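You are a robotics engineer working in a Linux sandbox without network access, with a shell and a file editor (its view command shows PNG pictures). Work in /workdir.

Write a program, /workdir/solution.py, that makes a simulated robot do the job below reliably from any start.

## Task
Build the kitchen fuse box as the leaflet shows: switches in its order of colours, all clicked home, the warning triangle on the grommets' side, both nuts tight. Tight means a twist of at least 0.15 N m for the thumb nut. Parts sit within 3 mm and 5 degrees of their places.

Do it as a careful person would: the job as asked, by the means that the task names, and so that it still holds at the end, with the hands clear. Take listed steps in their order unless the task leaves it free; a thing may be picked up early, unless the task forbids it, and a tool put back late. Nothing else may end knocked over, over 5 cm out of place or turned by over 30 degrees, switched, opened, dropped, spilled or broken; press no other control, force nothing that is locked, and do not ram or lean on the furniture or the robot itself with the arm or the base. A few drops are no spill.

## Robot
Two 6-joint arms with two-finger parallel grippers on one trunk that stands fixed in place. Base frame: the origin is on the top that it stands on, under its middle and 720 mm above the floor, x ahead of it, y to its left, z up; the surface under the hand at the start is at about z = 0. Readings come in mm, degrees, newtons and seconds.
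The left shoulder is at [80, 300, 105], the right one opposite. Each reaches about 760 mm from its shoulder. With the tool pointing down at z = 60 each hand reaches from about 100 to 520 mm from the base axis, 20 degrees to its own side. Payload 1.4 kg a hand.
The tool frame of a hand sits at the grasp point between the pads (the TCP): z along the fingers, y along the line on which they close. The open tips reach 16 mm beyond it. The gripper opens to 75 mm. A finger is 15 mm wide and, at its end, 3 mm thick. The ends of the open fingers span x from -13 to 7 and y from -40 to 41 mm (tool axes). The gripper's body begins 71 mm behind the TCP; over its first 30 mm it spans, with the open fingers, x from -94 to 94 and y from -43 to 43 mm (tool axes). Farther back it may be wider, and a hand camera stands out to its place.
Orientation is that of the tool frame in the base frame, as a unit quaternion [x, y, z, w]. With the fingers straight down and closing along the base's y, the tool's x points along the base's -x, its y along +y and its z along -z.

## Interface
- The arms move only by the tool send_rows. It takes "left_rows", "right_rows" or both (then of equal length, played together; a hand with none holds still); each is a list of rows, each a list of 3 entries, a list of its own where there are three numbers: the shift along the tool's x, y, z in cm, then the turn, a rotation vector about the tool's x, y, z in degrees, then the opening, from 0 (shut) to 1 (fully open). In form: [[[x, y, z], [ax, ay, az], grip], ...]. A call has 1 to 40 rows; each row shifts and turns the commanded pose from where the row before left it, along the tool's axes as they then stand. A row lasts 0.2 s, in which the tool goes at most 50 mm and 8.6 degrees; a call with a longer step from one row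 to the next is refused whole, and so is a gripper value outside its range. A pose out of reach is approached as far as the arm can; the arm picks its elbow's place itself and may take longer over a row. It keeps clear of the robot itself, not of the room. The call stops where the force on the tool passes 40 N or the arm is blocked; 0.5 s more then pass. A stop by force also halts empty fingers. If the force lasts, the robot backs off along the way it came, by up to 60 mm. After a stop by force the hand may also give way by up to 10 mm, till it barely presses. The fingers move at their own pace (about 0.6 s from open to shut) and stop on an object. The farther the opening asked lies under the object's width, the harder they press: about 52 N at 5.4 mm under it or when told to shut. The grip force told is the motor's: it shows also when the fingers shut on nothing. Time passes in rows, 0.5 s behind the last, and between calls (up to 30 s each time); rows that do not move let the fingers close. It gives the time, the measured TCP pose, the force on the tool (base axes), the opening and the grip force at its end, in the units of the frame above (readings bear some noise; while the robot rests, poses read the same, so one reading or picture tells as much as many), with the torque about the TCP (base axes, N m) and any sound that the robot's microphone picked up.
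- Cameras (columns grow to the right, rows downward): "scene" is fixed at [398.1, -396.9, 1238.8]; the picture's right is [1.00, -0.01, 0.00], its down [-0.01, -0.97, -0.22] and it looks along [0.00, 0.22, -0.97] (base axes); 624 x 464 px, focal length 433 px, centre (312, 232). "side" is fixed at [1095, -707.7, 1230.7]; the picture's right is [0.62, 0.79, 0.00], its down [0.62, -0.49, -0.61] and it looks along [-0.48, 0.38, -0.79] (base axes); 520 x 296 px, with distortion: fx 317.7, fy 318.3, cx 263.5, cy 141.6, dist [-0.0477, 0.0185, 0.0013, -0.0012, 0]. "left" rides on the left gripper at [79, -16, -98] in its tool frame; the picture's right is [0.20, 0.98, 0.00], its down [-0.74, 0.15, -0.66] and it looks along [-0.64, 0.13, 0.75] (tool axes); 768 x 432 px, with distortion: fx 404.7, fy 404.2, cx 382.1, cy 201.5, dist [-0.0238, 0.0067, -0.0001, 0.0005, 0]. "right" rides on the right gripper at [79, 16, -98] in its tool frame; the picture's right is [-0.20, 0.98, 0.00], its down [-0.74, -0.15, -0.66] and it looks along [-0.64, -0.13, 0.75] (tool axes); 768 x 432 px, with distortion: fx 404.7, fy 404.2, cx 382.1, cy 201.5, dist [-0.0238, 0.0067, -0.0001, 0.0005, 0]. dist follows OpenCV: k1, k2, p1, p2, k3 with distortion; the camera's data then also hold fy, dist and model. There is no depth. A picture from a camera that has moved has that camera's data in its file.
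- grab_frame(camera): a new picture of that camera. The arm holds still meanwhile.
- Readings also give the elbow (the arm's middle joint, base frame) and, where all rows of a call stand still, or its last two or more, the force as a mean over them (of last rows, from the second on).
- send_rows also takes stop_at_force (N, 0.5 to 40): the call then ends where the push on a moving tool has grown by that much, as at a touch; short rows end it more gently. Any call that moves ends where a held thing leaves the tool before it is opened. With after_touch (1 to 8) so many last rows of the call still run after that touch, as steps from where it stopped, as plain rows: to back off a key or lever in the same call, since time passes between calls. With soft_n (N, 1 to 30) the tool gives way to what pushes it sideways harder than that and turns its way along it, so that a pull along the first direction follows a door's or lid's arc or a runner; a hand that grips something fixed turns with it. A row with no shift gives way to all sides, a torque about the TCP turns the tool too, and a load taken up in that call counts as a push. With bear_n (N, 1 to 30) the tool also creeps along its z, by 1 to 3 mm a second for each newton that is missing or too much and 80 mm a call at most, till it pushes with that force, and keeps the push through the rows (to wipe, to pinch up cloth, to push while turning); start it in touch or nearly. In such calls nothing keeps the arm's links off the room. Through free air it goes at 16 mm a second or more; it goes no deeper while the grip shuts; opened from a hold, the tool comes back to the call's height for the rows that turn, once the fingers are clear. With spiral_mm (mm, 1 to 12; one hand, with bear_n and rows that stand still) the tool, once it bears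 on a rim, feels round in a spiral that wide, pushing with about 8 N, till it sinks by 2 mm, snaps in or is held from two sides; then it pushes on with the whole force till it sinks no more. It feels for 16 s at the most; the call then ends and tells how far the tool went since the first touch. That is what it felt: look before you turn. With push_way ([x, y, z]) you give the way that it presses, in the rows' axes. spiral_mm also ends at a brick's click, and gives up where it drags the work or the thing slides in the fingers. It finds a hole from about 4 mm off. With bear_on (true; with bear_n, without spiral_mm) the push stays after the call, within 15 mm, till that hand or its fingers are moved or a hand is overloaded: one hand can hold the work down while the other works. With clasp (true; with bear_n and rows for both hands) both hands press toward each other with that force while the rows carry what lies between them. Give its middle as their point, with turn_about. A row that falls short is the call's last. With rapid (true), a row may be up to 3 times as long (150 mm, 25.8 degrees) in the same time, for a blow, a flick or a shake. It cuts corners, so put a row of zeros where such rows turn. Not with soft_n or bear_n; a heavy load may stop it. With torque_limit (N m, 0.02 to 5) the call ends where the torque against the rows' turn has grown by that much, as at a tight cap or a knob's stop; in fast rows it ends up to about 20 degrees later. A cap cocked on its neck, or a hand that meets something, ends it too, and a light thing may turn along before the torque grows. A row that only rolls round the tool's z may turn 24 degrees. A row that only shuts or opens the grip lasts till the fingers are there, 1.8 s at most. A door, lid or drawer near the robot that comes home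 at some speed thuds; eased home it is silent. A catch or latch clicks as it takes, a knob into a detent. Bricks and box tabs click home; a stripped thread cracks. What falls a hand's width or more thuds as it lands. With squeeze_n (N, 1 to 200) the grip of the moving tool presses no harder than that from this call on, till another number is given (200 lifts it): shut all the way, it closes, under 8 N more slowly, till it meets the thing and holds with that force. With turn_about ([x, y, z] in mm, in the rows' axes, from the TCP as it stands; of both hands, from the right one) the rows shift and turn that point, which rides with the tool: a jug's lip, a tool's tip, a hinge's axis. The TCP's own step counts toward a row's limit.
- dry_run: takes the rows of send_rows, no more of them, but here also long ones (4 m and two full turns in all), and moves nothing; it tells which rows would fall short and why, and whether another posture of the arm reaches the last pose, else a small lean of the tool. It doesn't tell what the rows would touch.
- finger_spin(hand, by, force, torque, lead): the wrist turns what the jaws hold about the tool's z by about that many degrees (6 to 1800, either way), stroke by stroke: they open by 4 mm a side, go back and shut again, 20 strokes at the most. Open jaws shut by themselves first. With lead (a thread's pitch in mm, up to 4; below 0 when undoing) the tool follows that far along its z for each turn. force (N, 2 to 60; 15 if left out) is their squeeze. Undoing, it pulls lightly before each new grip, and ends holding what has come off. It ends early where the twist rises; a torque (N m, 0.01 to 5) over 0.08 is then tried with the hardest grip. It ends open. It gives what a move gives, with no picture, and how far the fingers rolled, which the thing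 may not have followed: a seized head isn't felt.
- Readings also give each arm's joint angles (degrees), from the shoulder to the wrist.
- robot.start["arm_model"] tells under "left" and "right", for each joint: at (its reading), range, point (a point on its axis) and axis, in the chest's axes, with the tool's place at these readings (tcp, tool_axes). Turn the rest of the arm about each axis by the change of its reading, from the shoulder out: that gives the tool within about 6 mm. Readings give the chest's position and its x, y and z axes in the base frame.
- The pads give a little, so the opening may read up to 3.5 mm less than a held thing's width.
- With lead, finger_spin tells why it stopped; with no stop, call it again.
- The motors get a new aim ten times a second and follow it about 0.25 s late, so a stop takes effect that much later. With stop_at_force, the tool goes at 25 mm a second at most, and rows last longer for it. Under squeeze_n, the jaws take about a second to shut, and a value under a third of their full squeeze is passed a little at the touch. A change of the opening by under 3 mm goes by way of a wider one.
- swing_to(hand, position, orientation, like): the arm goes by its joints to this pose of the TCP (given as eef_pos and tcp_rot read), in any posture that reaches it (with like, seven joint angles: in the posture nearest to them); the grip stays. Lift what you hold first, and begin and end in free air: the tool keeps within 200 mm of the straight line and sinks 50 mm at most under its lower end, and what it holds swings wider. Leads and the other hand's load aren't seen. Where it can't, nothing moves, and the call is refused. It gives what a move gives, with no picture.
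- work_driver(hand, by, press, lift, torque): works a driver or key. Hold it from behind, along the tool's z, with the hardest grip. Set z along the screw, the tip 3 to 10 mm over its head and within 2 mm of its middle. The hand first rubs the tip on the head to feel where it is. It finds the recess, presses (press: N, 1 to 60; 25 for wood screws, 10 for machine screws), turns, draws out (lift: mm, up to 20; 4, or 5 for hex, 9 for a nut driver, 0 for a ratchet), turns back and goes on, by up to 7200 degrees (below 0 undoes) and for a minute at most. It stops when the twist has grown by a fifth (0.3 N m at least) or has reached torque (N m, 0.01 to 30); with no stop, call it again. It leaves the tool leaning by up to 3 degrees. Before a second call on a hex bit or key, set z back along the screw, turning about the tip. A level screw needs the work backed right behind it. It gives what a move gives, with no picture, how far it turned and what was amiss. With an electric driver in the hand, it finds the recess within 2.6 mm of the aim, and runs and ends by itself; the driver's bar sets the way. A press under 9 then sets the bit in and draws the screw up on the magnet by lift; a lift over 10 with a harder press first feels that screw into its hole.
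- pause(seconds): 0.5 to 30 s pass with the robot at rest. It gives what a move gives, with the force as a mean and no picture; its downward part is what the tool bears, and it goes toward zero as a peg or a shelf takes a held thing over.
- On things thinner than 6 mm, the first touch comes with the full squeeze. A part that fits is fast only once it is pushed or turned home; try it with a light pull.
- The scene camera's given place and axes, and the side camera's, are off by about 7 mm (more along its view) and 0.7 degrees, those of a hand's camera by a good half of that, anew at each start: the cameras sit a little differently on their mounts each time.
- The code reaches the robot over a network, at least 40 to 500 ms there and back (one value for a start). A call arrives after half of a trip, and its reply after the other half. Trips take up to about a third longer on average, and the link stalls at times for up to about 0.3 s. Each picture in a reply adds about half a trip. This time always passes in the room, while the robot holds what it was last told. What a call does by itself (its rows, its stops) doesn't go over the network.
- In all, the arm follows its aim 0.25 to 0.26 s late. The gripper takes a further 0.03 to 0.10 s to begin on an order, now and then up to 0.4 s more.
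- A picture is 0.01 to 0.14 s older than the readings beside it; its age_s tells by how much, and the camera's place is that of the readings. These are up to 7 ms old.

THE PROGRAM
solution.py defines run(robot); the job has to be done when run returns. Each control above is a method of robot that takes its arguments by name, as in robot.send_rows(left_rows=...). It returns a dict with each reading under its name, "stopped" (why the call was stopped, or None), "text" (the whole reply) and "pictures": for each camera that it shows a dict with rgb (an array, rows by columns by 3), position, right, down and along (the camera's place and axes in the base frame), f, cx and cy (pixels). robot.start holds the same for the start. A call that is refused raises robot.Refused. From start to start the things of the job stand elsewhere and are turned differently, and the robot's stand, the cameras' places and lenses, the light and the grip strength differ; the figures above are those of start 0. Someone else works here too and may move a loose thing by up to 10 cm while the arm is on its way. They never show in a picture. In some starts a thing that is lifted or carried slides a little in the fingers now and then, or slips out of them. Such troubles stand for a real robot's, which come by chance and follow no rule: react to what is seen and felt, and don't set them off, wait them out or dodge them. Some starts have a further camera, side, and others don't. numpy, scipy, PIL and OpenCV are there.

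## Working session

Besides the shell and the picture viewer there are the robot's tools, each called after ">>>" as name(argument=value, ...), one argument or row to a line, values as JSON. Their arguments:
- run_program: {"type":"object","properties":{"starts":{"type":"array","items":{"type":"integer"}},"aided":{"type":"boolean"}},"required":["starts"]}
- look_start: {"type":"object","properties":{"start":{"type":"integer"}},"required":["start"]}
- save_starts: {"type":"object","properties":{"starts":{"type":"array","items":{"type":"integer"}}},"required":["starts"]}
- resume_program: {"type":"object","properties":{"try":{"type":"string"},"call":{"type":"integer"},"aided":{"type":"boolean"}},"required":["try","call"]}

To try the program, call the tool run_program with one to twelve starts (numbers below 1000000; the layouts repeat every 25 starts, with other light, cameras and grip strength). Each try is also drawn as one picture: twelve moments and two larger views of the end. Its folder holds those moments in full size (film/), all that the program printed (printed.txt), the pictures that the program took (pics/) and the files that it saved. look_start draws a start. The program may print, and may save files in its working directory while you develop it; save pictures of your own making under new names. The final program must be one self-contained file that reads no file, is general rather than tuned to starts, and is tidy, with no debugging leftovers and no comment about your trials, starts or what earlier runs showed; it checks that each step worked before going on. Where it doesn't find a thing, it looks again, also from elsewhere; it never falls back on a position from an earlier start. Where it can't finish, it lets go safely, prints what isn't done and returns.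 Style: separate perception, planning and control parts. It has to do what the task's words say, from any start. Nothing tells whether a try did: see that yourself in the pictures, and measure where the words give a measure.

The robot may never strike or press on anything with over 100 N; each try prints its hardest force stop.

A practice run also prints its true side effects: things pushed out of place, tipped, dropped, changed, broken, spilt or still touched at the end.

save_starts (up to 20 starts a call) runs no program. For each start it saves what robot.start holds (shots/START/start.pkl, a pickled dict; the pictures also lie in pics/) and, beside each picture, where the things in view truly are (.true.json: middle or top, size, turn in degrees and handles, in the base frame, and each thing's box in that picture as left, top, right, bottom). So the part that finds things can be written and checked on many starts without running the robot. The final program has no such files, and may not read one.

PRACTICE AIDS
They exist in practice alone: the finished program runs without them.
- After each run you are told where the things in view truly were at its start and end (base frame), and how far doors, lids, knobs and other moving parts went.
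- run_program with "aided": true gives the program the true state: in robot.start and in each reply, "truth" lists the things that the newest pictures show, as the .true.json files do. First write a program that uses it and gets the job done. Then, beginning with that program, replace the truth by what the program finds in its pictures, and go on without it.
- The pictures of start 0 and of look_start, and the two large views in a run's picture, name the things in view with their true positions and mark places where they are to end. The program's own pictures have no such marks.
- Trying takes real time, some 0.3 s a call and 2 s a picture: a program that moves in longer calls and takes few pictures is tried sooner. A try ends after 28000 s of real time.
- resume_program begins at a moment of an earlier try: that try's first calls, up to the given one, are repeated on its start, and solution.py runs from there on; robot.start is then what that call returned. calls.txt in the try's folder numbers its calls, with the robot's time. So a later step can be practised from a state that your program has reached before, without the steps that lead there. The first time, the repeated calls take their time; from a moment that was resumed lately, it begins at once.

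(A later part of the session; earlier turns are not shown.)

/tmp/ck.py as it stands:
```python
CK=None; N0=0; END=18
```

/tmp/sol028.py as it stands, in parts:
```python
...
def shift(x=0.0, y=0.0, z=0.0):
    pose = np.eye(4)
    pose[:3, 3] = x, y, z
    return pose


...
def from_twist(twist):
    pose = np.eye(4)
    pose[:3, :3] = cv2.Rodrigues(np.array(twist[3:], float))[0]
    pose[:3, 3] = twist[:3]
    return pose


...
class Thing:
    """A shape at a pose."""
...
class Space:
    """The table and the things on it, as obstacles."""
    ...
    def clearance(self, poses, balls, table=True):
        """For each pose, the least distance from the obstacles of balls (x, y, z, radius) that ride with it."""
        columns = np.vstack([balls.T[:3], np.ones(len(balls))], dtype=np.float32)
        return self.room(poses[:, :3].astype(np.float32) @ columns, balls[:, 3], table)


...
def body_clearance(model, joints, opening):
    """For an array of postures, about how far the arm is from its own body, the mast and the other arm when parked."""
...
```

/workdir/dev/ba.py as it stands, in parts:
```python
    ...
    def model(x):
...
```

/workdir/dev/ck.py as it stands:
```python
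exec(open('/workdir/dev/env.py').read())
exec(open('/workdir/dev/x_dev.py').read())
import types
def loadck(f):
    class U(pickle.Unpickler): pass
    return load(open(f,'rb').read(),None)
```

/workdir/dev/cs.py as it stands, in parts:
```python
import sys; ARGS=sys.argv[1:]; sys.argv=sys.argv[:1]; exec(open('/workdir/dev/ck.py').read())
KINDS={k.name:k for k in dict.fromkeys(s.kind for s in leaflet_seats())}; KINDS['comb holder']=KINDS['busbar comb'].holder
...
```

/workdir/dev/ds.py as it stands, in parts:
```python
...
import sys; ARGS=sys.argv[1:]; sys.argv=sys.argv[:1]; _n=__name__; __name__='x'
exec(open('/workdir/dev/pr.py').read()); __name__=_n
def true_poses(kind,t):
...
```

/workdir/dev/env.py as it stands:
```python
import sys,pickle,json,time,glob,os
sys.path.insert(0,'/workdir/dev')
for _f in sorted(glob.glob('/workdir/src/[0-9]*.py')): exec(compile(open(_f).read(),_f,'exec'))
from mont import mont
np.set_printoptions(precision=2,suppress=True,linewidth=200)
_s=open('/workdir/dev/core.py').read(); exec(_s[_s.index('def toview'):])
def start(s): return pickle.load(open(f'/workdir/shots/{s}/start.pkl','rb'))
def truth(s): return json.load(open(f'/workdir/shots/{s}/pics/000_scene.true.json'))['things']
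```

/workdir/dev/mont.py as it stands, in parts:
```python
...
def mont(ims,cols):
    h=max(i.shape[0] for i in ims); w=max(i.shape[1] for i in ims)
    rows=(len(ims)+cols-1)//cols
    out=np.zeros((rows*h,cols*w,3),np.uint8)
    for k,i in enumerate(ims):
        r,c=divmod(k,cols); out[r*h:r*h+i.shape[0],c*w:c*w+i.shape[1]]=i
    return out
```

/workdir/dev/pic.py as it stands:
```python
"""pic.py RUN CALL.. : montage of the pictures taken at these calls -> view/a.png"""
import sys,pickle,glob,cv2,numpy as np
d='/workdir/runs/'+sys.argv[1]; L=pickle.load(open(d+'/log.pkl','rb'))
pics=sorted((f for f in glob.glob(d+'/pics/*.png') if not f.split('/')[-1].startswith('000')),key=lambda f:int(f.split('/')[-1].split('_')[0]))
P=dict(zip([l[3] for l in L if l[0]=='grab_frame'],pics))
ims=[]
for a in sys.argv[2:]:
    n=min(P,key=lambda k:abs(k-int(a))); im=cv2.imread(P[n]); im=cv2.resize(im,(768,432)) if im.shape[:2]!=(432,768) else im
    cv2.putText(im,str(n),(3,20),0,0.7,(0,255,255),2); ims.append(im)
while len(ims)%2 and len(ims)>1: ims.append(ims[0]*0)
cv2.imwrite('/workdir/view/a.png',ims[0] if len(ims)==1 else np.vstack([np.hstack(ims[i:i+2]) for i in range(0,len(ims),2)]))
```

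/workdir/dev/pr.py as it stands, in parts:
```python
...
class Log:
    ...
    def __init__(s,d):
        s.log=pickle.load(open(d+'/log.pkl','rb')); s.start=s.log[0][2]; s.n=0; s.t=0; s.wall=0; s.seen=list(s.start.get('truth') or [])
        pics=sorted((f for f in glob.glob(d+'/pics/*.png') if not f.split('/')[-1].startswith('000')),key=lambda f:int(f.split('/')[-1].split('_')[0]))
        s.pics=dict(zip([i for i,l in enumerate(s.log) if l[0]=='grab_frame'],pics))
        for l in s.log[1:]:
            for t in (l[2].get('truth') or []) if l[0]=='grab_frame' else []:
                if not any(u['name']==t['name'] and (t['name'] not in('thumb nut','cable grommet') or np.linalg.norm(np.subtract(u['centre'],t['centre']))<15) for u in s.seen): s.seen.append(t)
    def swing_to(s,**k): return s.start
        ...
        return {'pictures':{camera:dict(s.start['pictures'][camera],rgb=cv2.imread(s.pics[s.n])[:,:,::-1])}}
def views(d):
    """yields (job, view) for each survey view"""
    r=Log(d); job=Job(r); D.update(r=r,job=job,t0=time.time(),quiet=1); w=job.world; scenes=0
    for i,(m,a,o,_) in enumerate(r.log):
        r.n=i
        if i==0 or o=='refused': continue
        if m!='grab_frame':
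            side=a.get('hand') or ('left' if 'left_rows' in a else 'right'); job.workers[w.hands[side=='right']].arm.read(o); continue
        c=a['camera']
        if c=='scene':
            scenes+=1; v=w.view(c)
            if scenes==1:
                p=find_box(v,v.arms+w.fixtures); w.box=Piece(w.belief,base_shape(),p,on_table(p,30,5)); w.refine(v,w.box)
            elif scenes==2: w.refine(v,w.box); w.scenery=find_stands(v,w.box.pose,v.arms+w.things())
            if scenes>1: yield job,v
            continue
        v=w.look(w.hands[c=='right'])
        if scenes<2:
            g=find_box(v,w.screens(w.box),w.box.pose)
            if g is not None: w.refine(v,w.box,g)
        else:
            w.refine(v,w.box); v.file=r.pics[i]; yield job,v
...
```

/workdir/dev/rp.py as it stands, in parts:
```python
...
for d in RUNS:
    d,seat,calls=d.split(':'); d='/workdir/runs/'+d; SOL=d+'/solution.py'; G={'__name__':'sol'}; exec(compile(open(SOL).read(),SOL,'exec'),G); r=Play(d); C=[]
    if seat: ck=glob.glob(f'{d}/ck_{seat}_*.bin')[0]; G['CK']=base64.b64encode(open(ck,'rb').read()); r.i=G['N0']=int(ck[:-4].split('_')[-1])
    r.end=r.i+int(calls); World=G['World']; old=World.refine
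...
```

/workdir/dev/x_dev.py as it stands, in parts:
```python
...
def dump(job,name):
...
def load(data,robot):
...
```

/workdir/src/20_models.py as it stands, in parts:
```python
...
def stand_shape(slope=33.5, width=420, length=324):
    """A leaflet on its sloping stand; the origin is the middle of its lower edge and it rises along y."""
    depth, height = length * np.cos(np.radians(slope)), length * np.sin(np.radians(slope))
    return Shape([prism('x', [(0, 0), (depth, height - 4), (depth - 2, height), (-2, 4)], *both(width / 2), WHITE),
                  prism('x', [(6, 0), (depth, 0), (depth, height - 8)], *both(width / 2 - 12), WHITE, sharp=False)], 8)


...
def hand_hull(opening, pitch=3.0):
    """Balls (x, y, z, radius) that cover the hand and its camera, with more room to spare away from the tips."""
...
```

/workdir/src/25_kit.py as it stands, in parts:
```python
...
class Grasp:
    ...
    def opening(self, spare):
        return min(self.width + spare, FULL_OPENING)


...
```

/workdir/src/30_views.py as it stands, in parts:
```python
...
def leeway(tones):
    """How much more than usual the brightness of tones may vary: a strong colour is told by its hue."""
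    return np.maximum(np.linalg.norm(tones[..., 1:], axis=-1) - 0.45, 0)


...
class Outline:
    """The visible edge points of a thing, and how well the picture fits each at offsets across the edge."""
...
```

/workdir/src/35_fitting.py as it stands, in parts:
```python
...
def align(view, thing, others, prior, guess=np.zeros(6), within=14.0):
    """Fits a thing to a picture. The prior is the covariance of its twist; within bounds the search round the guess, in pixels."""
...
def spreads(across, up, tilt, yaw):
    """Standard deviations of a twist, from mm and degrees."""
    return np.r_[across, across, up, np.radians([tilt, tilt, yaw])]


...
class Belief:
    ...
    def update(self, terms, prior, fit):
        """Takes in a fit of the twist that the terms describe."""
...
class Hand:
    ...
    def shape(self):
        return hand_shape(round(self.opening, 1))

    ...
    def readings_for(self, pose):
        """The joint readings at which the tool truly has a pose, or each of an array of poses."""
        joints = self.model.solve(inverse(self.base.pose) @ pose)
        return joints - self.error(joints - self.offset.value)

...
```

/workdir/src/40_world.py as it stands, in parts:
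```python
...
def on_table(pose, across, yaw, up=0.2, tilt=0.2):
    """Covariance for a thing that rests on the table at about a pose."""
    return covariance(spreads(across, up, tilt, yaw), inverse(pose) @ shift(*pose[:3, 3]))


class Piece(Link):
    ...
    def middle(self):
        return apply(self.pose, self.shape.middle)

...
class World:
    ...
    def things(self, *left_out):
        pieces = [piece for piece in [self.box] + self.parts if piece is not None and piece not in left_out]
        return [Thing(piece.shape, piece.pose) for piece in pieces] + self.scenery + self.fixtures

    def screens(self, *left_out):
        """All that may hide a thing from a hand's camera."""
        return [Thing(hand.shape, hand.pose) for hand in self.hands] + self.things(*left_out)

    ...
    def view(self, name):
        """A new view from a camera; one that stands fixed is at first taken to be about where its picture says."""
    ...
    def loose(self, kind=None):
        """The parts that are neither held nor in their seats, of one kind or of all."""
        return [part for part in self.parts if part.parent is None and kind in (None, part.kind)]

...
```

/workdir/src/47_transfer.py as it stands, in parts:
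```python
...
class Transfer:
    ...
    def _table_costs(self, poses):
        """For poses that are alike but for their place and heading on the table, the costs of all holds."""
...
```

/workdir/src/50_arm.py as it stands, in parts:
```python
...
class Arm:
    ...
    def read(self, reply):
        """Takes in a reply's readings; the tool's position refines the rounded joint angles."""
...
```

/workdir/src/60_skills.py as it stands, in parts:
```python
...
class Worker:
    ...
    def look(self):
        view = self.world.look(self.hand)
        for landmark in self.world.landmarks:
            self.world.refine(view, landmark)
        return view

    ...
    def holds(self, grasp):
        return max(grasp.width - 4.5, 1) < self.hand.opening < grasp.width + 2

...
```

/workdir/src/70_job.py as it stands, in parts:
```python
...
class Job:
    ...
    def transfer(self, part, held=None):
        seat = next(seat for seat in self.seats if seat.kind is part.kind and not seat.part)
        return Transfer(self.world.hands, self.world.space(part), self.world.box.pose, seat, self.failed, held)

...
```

```bash
cd /workdir; export OMP_NUM_THREADS=1 OPENBLAS_NUM_THREADS=1; cat > dev/vw.py <<'E'
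"""views of a run from a checkpoint on, with the checkpoint's world (no updates)"""
exec(open('/workdir/dev/pr.py').read().split("def views")[0])
def ckviews(run,seat,first=None,last=10**9):
    d='/workdir/runs/'+run; r=Log(d); ck=glob.glob(f'{d}/ck_{seat}_*.bin')[0]; job=load(open(ck,'rb').read(),r); n0=int(ck[:-4].split('_')[-1])
    D.update(r=r,job=job,t0=time.time(),quiet=1); w=job.world
    for i,(m,a,o,_) in enumerate(r.log):
        r.n=i
        if i<=(n0 if first is None else first-4) or o=='refused': continue
        if i>last: return
        if m!='grab_frame':
            side=a.get('hand') or ('left' if 'left_rows' in a else 'right'); job.workers[w.hands[side=='right']].arm.read(o); continue
        if first and i<first: continue
        for t in o.get('truth') or []: r.seen=[u for u in r.seen if not(u['name']==t['name'] and (t['name'] not in('thumb nut','cable grommet') or np.linalg.norm(np.subtract(u['centre'],t['centre']))<15))]+[t]
        c=a['camera']
        v=w.view(c) if c=='scene' else job.workers[w.hands[c=='right']].look()
        v.n=i; v.file=r.pics[i]; v.hand=c!='scene'
        yield job,v
def draw(v,things,others=(),col=(0,255,0)):
    im=np.clip(v.rgb,0,255).astype(np.uint8)[:,:,::-1].copy()
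    for t in things:
        o=Outline(v,t,[u for u in others if u is not t],3,2000)
        for q in o.pixels: cv2.circle(im,tuple(np.rint(q).astype(int)),1,col,-1)
    cv2.putText(im,str(getattr(v,'n','')),(3,20),0,0.7,(0,255,255),2)
    return cv2.resize(im,(768,432))
E
cat > /tmp/a.py <<'E'
exec(open('/workdir/dev/vw.py').read())
ims=[]
for job,v in ckviews('030_start24',10,None,730):
    if v.n in(697,701,704,707,710,713,696,698) : ims.append(draw(v,job.world.scenery,v.arms))
cv2.imwrite('view/a.png',mont(ims[:4],2))
E
python /tmp/a.py
```

```text
(no output)
```

View /workdir/view/a.png

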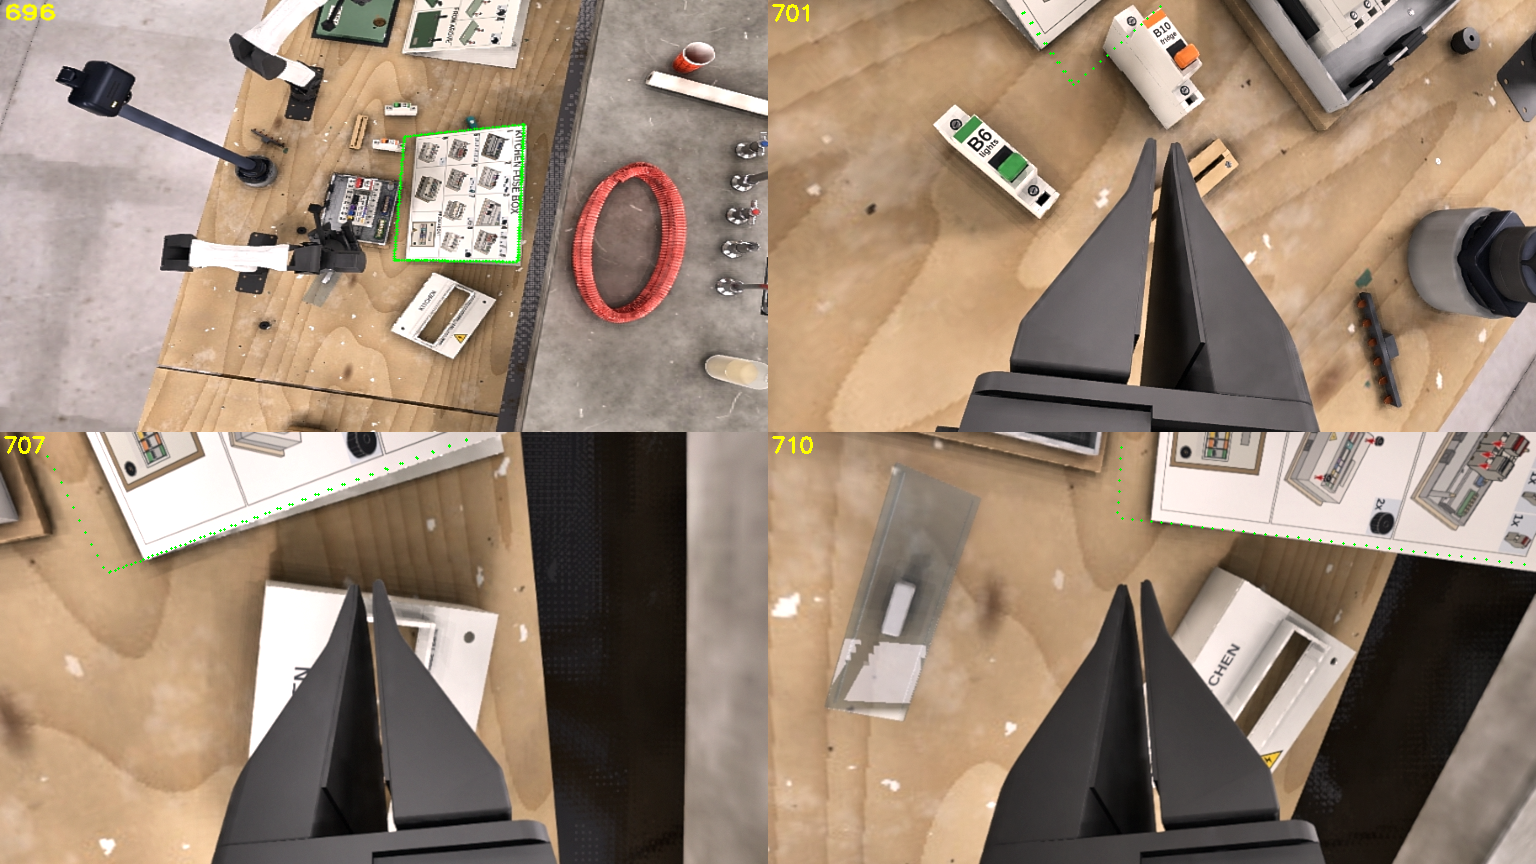

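```bash
cd /workdir; export OMP_NUM_THREADS=1 OPENBLAS_NUM_THREADS=1; cat > /tmp/a.py <<'E'
exec(open('/workdir/dev/pr.py').read().split("if __name__")[0])
for run in sys.argv[1:]:
    V=[]
    for job,v in views('runs/'+run):
        V.append((v,job.world.screens()[:2]+v.arms+[Thing(job.world.box.shape,job.world.box.pose)]))
        if len(V)>=14: break
    V[0][0].pose=V[0][0].camera.pose
    st=job.world.scenery[0]; res=[]
    pickle.dump(([(dict(v.__dict__,camera=None,arms=None),[(t.pose) for t in o]) for v,o in V],st.pose),open('/tmp/st_'+run+'.pkl','wb')) if 0 else 0
    V=[(v,o) for v,o in V if len(Outline(v,st,o,3))>30]
    for slope in (30,33.5,37,40,45):
      for length in (297,310,324):
        sh=stand_shape(slope,420,length)
        pose=st.pose@shift(0,(324*np.cos(np.radians(33.5))-length*np.cos(np.radians(slope))))
        P=on_table(pose,15,2)
        for v,o in V:
            f=align(v,Thing(sh,pose),o,P+np.diag(spreads(2,2,.2,.2)**2),within=25)
            if f.size>30 and f.support>0.3:
                pose=pose@from_twist(f.twist*[1,1,0,0,0,1]); P=np.linalg.inv(np.linalg.inv(P)+f.information*0.02)
        F=[align(v,Thing(sh,pose),o,np.diag(spreads(1.5,1.5,.15,.15)**2)) for v,o in V]
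        res.append((round(sum(f.support*f.size for f in F)/sum(f.size for f in F),2),slope,length,(pose[:2,3]-st.pose[:2,3]).round()))
    print(run,len(V),*sorted(res,key=lambda r:-r[0])[:5],sep='\n  ')
E
(time python /tmp/a.py 030_start24 030_start7) & python /tmp/a.py 030_start21 030_start9; wait
```

```text
030_start21
  9
  (0.72, 33.5, 297, array([28.,  3.]))
  (0.72, 37, 297, array([35.,  3.]))
  (0.59, 45, 324, array([26.,  6.]))
  (0.58, 40, 297, array([35.,  3.]))
  (0.56, 37, 310, array([35.,  3.]))
030_start9
  6
  (0.55, 37, 297, array([3., 7.]))
  (0.52, 37, 324, array([ 2., -2.]))
  (0.51, 33.5, 297, array([ 2., -0.]))
  (0.51, 33.5, 324, array([ 5., -1.]))
  (0.48, 33.5, 310, array([ 4., -1.]))
030_start24
  10
  (0.69, 33.5, 297, array([30., 15.]))
  (0.67, 37, 310, array([30.,  8.]))
  (0.66, 40, 310, array([31.,  9.]))
  (0.64, 37, 297, array([30.,  8.]))
  (0.59, 30, 297, array([32., 12.]))
030_start7
  7
  (0.76, 37, 297, array([-6.,  1.]))
  (0.76, 37, 310, array([-5.,  2.]))
  (0.71, 30, 324, array([-6.,  4.]))
  (0.7, 33.5, 297, array([-7.,  2.]))
  (0.68, 33.5, 324, array([-7.,  2.]))
real	1m26.789s
user	1m22.355s
sys	0m0.602s
```

```bash
cd /workdir; export OMP_NUM_THREADS=1 OPENBLAS_NUM_THREADS=1; cat > /tmp/a.py <<'E'
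exec(open('/workdir/dev/ck.py').read())
job=loadck(glob.glob('runs/030_start16/ck_0_*.bin')[0]); w=job.world
seat=job.seats[0]; p=w.loose(seat.kind)[0]
T=job.transfer(p); c=T._table_costs(p.pose[None])[0]; print(np.isfinite(c).sum())
th=w.things(p)+w.fences
for h in w.hands:
  for g in seat.kind.grasps:
    t=p.pose@g.pose
    if t[2,2]>-0.3: continue
    j=h.readings_for(t)
    if h.model.leeway(j)>0:
        b=body_clearance(h.model,j[None],g.opening(13))[0]
        if b<-12: continue
        r=[Space([u]).clearance(t[None],hand_hull(g.opening(7)),False)[0] for u in th]; i=int(np.argmin(r))
        print(h.side,g.width,round(g.slant),j.round(),h.model.leeway(j).round(),b.round(),'cost',c[T.holds.index((h,g))].round(1),'room',round(r[i],1),i,th[i].middle.round(),(th[i].shape.high-th[i].shape.middle).round())
E
python /tmp/a.py; python dev/pic.py 030_start16 36 39 42 45
```

```text
1
left 14 0 [ 54. -32. 151.  60.  89. -40.] 24.0 -11.0 cost inf room 15.8 22 [ 60. 300.  60.] [ 36. 100.  60.]
left 14 11 [ 63. -20. 147.  61.  95. -31.] 27.0 -9.0 cost inf room 8.3 22 [ 60. 300.  60.] [ 36. 100.  60.]
left 60 0 [ 19. -30. 151.  59.  90.  15.] 24.0 -11.0 cost inf room -17.1 22 [ 60. 300.  60.] [ 36. 100.  60.]
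left 60 11 [ 24. -45. 155.  60.  93.  20.] 20.0 -7.0 cost inf room -16.9 22 [ 60. 300.  60.] [ 36. 100.  60.]
left 60 11 [ 16. -15. 146.  61.  88.  12.] 27.0 -6.0 cost inf room -2.5 22 [ 60. 300.  60.] [ 36. 100.  60.]
left 60 22 [ 34. -61. 158.  62. 100.  28.] 17.0 -10.0 cost inf room -14.3 22 [ 60. 300.  60.] [ 36. 100.  60.]
left 60 22 [ 15.  -2. 141.  64.  87.  10.] 24.0 3.0 cost inf room -6.8 0 [324. 220.  51.] [113.  94.  50.]
left 60 33 [ 14.  11. 135.  67.  86.   8.] 21.0 12.0 cost 2.2 room -12.3 0 [324. 220.  51.] [113.  94.  50.]
left 60 45 [ 13.  24. 129.  72.  85.   7.] 16.0 22.0 cost inf room -19.2 0 [324. 220.  51.] [113.  94.  50.]
left 60 55 [ 13.  34. 125.  77.  84.   6.] 11.0 28.0 cost inf room -19.2 0 [324. 220.  51.] [113.  94.  50.]
left 60 66 [ 12.  45. 120.  82.  84.   4.] 6.0 32.0 cost inf room -34.0 0 [324. 220.  51.] [113.  94.  50.]
```

View /workdir/view/a.png

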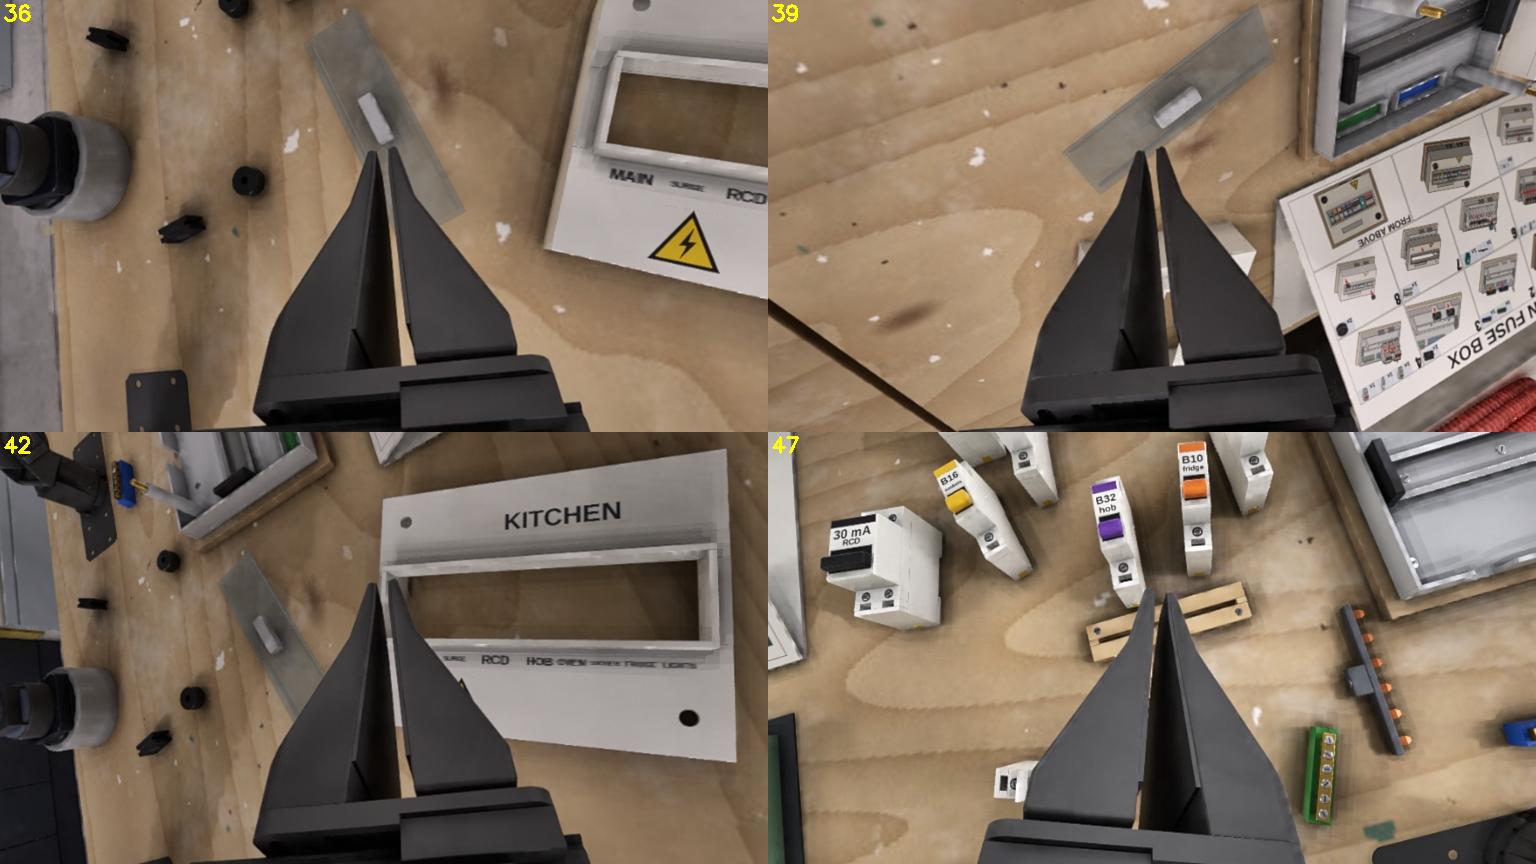

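```bash
cd /workdir; wc -l src/*.py dev/*.py; ls runs | tail -40; cat src/00_head.py src/10_geometry.py
```

```text
    15 src/00_head.py
   229 src/10_geometry.py
    82 src/15_kinematics.py
   205 src/20_models.py
   190 src/25_kit.py
   301 src/30_views.py
   289 src/35_fitting.py
   160 src/40_world.py
   304 src/42_search.py
   170 src/45_space.py
    37 src/46_looking.py
   245 src/47_transfer.py
   169 src/50_arm.py
   328 src/60_skills.py
   218 src/70_job.py
    14 dev/aim.py
    59 dev/ba.py
    29 dev/base.py
    21 dev/cam.py
     6 dev/ck.py
    22 dev/core.py
    52 dev/crop.py
    23 dev/cs.py
    13 dev/d1.py
    15 dev/d2.py
    15 dev/d3.py
    63 dev/dims.py
    52 dev/ds.py
     5 dev/ed.py
     8 dev/env.py
    40 dev/fitkin.py
    27 dev/kin.py
    56 dev/lib.py
    13 dev/maps.py
     8 dev/mont.py
    11 dev/pic.py
    91 dev/pmodels.py
    47 dev/pr.py
     8 dev/rec.py
    25 dev/replay.py
    36 dev/rp.py
   129 dev/sfm.py
     7 dev/sfm2.py
    12 dev/show.py
    15 dev/t1.py
    15 dev/t10.py
    36 dev/t11.py
    11 dev/t12.py
    36 dev/t13.py
    30 dev/t2.py
    27 dev/t3.py
    20 dev/t4.py
    22 dev/t5.py
    11 dev/t6.py
    29 dev/t7.py
    10 dev/t8.py
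    24 dev/t9.py
    21 dev/tdiag.py
    45 dev/tp.py
    24 dev/vw.py
    25 dev/x1.py
     7 dev/x2.py
    34 dev/x3.py
    34 dev/x4.py
    35 dev/x5.py
   112 dev/x_dev.py
    75 dev/x_h.py
    19 dev/x_rec.py
  4566 total
019_start0
020_start0
021_start0
022_start0
023_start0
024_start0
025_start0
026_start0
027_start0
027_start1
027_start2
027_start3
028_start0
028_start1
028_start2
028_start6
029_start0
029_start10
029_start11
029_start12
029_start19
029_start2
029_start20
029_start3
029_start4
029_start5
029_start6
029_start8
030_start13
030_start14
030_start15
030_start16
030_start17
030_start18
030_start21
030_start22
030_start23
030_start24
030_start7
030_start9
"""Builds the kitchen fuse box of the leaflet with a two-armed robot.

Lengths are in mm and angles in degrees unless told otherwise. Poses are 4 x 4 matrices, twists are
(shift in mm, rotation vector in radians).
"""
import contextlib
import copy
import functools
import itertools

import cv2
import numpy as np
from scipy.sparse.csgraph import dijkstra
from scipy.spatial.transform import Rotation


# ======================================================================================================
# Geometry
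# ======================================================================================================


def turn(axis, degrees):
    """Pose that turns about an axis through the origin; the axis is 'x', 'y', 'z' or a vector."""
    direction = np.eye(3)['xyz'.index(axis)] if isinstance(axis, str) else unit(axis)
    return from_twist([0, 0, 0, *direction * np.radians(degrees)])


def shift(x=0.0, y=0.0, z=0.0):
    pose = np.eye(4)
    pose[:3, 3] = x, y, z
    return pose


def planar(x, y, yaw, z=0.0):
    return shift(x, y, z) @ turn('z', yaw)


def yaw_of(pose):
    return float(np.degrees(np.arctan2(pose[1, 0], pose[0, 0])))


def unit(vector):
    vector = np.asarray(vector, float)
    return vector / np.maximum(np.linalg.norm(vector, axis=-1, keepdims=True), 1e-12)


def inverse(pose):
    result = np.eye(4)
    result[:3, :3] = pose[:3, :3].T
    result[:3, 3] = -pose[:3, :3].T @ pose[:3, 3]
    return result


def apply(pose, points):
    """Points as a pose places them; an array of poses gives an array of point sets."""
    offset = pose[:3, 3] if pose.ndim == 2 else pose[..., None, :3, 3]
    return np.asarray(points, float) @ pose[..., :3, :3].swapaxes(-1, -2) + offset


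def from_twist(twist):
    pose = np.eye(4)
    pose[:3, :3] = cv2.Rodrigues(np.array(twist[3:], float))[0]
    pose[:3, 3] = twist[:3]
    return pose


def to_twist(pose):
    return np.r_[pose[:3, 3], Rotation.from_matrix(pose[:3, :3]).as_rotvec()]


def gap(a, b):
    """Distance and angle between two poses."""
    cosine = (np.trace(a[:3, :3].T @ b[:3, :3]) - 1) / 2
    return float(np.linalg.norm(a[:3, 3] - b[:3, 3])), float(np.degrees(np.arccos(np.clip(cosine, -1, 1))))


def about(point, pose):
    """The same turn, about an axis through a point."""
    return shift(*point) @ pose @ shift(*np.negative(point))


def adjoint(pose):
    """Matrix that takes a twist in the pose's own frame to the frame that the pose is given in."""
    result = np.zeros((6, 6))
    result[:3, :3] = result[3:, 3:] = pose[:3, :3]
    result[:3, 3:] = np.cross(pose[:3, 3], pose[:3, :3].T).T
    return result


def frame(axes, origin):
    """Pose from three nearly orthogonal axes, given as rows."""
    u, _, v = np.linalg.svd(np.array(axes, float).T)
    pose = shift(*origin)
    pose[:3, :3] = u @ v
    return pose


DOWN = turn('y', 180)
HALF_TURN = turn('z', 180)


class Solid:
    """Convex body between two polygons with equally many corners."""

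    def __init__(self, low, high, colour, smooth=False, sharp=True):
        count = len(low)
        self.corners = np.vstack([low, high]).astype(float)
        self.colour = np.array(colour, float)
        ring = np.arange(count)
        after = (ring + 1) % count
        faces = [ring, ring + count] + [np.array([i, j, j + count, i + count]) for i, j in zip(ring, after)]
        middle = self.corners.mean(0)
        normals = []
        for face in faces:
            points = self.corners[face] - middle
            normal = unit(np.cross(points, np.roll(points, -1, 0)).sum(0))
            normals.append(normal * np.sign(normal @ points.mean(0)))
        self.normals = np.array(normals)
        self.offsets = (self.corners @ self.normals.T).max(0)
        self.faces = faces
        self.decal = np.linalg.norm(self.corners[:count] - self.corners[count:], axis=1).max() < 0.2
        # An edge is (corner, corner, face, face, shows only as an outline).
        self.edges = [(i + count, j + count, 1, i + 2, False) for i, j in zip(ring, after)] if sharp else []
        if sharp and not self.decal:
            self.edges += [(i, j, 0, i + 2, False) for i, j in zip(ring, after)]
            self.edges += [(j, j + count, i + 2, j + 2, smooth) for i, j in zip(ring, after)]


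def prism(axis, outline, start, end, colour, **style):
    """Outline, given in the other two axes, drawn out along an axis."""
    index = 'xyz'.index(axis)
    outline = np.array(outline, float)
    return Solid(np.insert(outline, index, start, 1), np.insert(outline, index, end, 1), colour, **style)


def rectangle(us, vs):
    return [(us[0], vs[0]), (us[1], vs[0]), (us[1], vs[1]), (us[0], vs[1])]


def block(xs, ys, zs, colour, **style):
    return prism('z', rectangle(xs, ys), *zs, colour, **style)


def cylinder(centre, radius, span, colour, axis='z', sides=12):
    angles = (np.arange(sides) + 0.5) * 2 * np.pi / sides
    radius = radius * 2 / (1 + np.cos(np.pi / sides))
    return prism(axis, centre + radius * np.c_[np.cos(angles), np.sin(angles)], *span, colour, smooth=True)


def both(half):
    return -half, half


class Shape:
    """A set of solids, with sample points along its edges and on its faces."""

    def __init__(self, solids, pitch=3.0):
        self.solids = solids
        self.pitch = pitch
        self.normals = np.vstack([s.normals for s in solids])
        self.offsets = np.concatenate([s.offsets for s in solids])
        sizes = [len(s.normals) for s in solids]
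        self.starts = np.r_[0, np.cumsum(sizes)[:-1]]
        self.colours = np.repeat([s.colour for s in solids], sizes, 0)
        self.corners = np.vstack([s.corners for s in solids])
        self.low, self.high = self.corners.min(0), self.corners.max(0)
        self.middle = (self.low + self.high) / 2
        self.radius = float(np.linalg.norm(self.high - self.middle))
        self.bounds = np.array([[s.corners.min(0), s.corners.max(0)] for s in solids])

    def edges(self):
        """Points on the edges, with direction, the normals of both faces and the outline flag."""
        rows = []
        for solid in self.solids:
            for i, j, f, g, smooth in solid.edges:
                a, b = solid.corners[i], solid.corners[j]
                count = max(1, round(np.linalg.norm(b - a) / self.pitch))
                shared = np.concatenate([unit(b - a), solid.normals[f], solid.normals[g], [smooth]])
                rows.append(np.hstack([a + (b - a) * (np.arange(count)[:, None] + 0.5) / count, np.tile(shared, (count, 1))]))
        rows = np.vstack(rows)
        rows = rows[self.distance(rows[:, :3]) > -0.12]
        return rows[:, :3], rows[:, 3:6], rows[:, 6:9], rows[:, 9:12], rows[:, 12] > 0

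    def skin(self):
        """Evenly spread points on the surface, the corners among them."""
        pitch = max(6.0, self.radius / 9)
        points = [self.corners]
        for solid in self.solids:
            for a, b, c, d in (solid.corners[face] for face in solid.faces if len(face) == 4):
                u, v = (np.linspace(0, 1, int(np.linalg.norm(end - a) / pitch) + 2) for end in (b, d))
                u, v = (w.reshape(-1, 1) for w in np.meshgrid(u, v))
                points.append((1 - v) * (a + u * (b - a)) + v * (d + u * (c - d)))
        points = np.vstack(points)
        points = points[np.argsort(-np.abs((points - self.middle) / (self.high - self.low)).sum(1), kind='stable')]
        return points[np.unique(np.rint(points / pitch), axis=0, return_index=True)[1]]

    def _planes(self):
        """The bounding planes of the solids that have volume, in one array for each number of faces."""
        groups = {}
        for solid in self.solids:
            if not solid.decal:
                groups.setdefault(len(solid.normals), []).append(np.c_[solid.normals, -solid.offsets])
        return [np.array(group, np.float32) for group in groups.values()]

    def distance(self, points):
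        """Signed distance of points from the shape; a little too small near edges."""
        columns = np.vstack([points.T, np.ones(len(points))], dtype=np.float32)
        return np.min([(planes @ columns).max(1).min(0) for planes in self._planes], 0)

    def cast(self, origin, rays):
        """For each ray the distance to the first hit (inf for none) and the face that is hit."""
        depth = np.full(len(rays), np.inf)
        face = np.zeros(len(rays), int)
        centres = self.bounds.mean(1) - origin
        radii = np.linalg.norm(self.bounds[:, 1] - self.bounds[:, 0], axis=1) / 2
        near = (centres ** 2).sum(1) - (rays @ centres.T) ** 2 < radii ** 2
        for solid, start, passing in zip(self.solids, self.starts, near.T):
            which = np.flatnonzero(passing)
            if not len(which):
                continue
            slope = rays[which] @ solid.normals.T
            slope[slope == 0] = 1e-12
            reach = (solid.offsets - solid.normals @ origin) / slope
            entries = np.where(slope < 0, reach, -np.inf)
            entry = entries.max(1)
            hit = (entry < np.where(slope > 0, reach, np.inf).min(1)) & (entry > 0) & (entry < depth[which])
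            depth[which[hit]] = entry[hit]
            face[which[hit]] = start + entries[hit].argmax(1)
        return depth, face


class Thing:
    """A shape at a pose."""

    def __init__(self, shape, pose):
        self.shape, self.pose = shape, pose

    @property
    def middle(self):
        return apply(self.pose, self.shape.middle)
```

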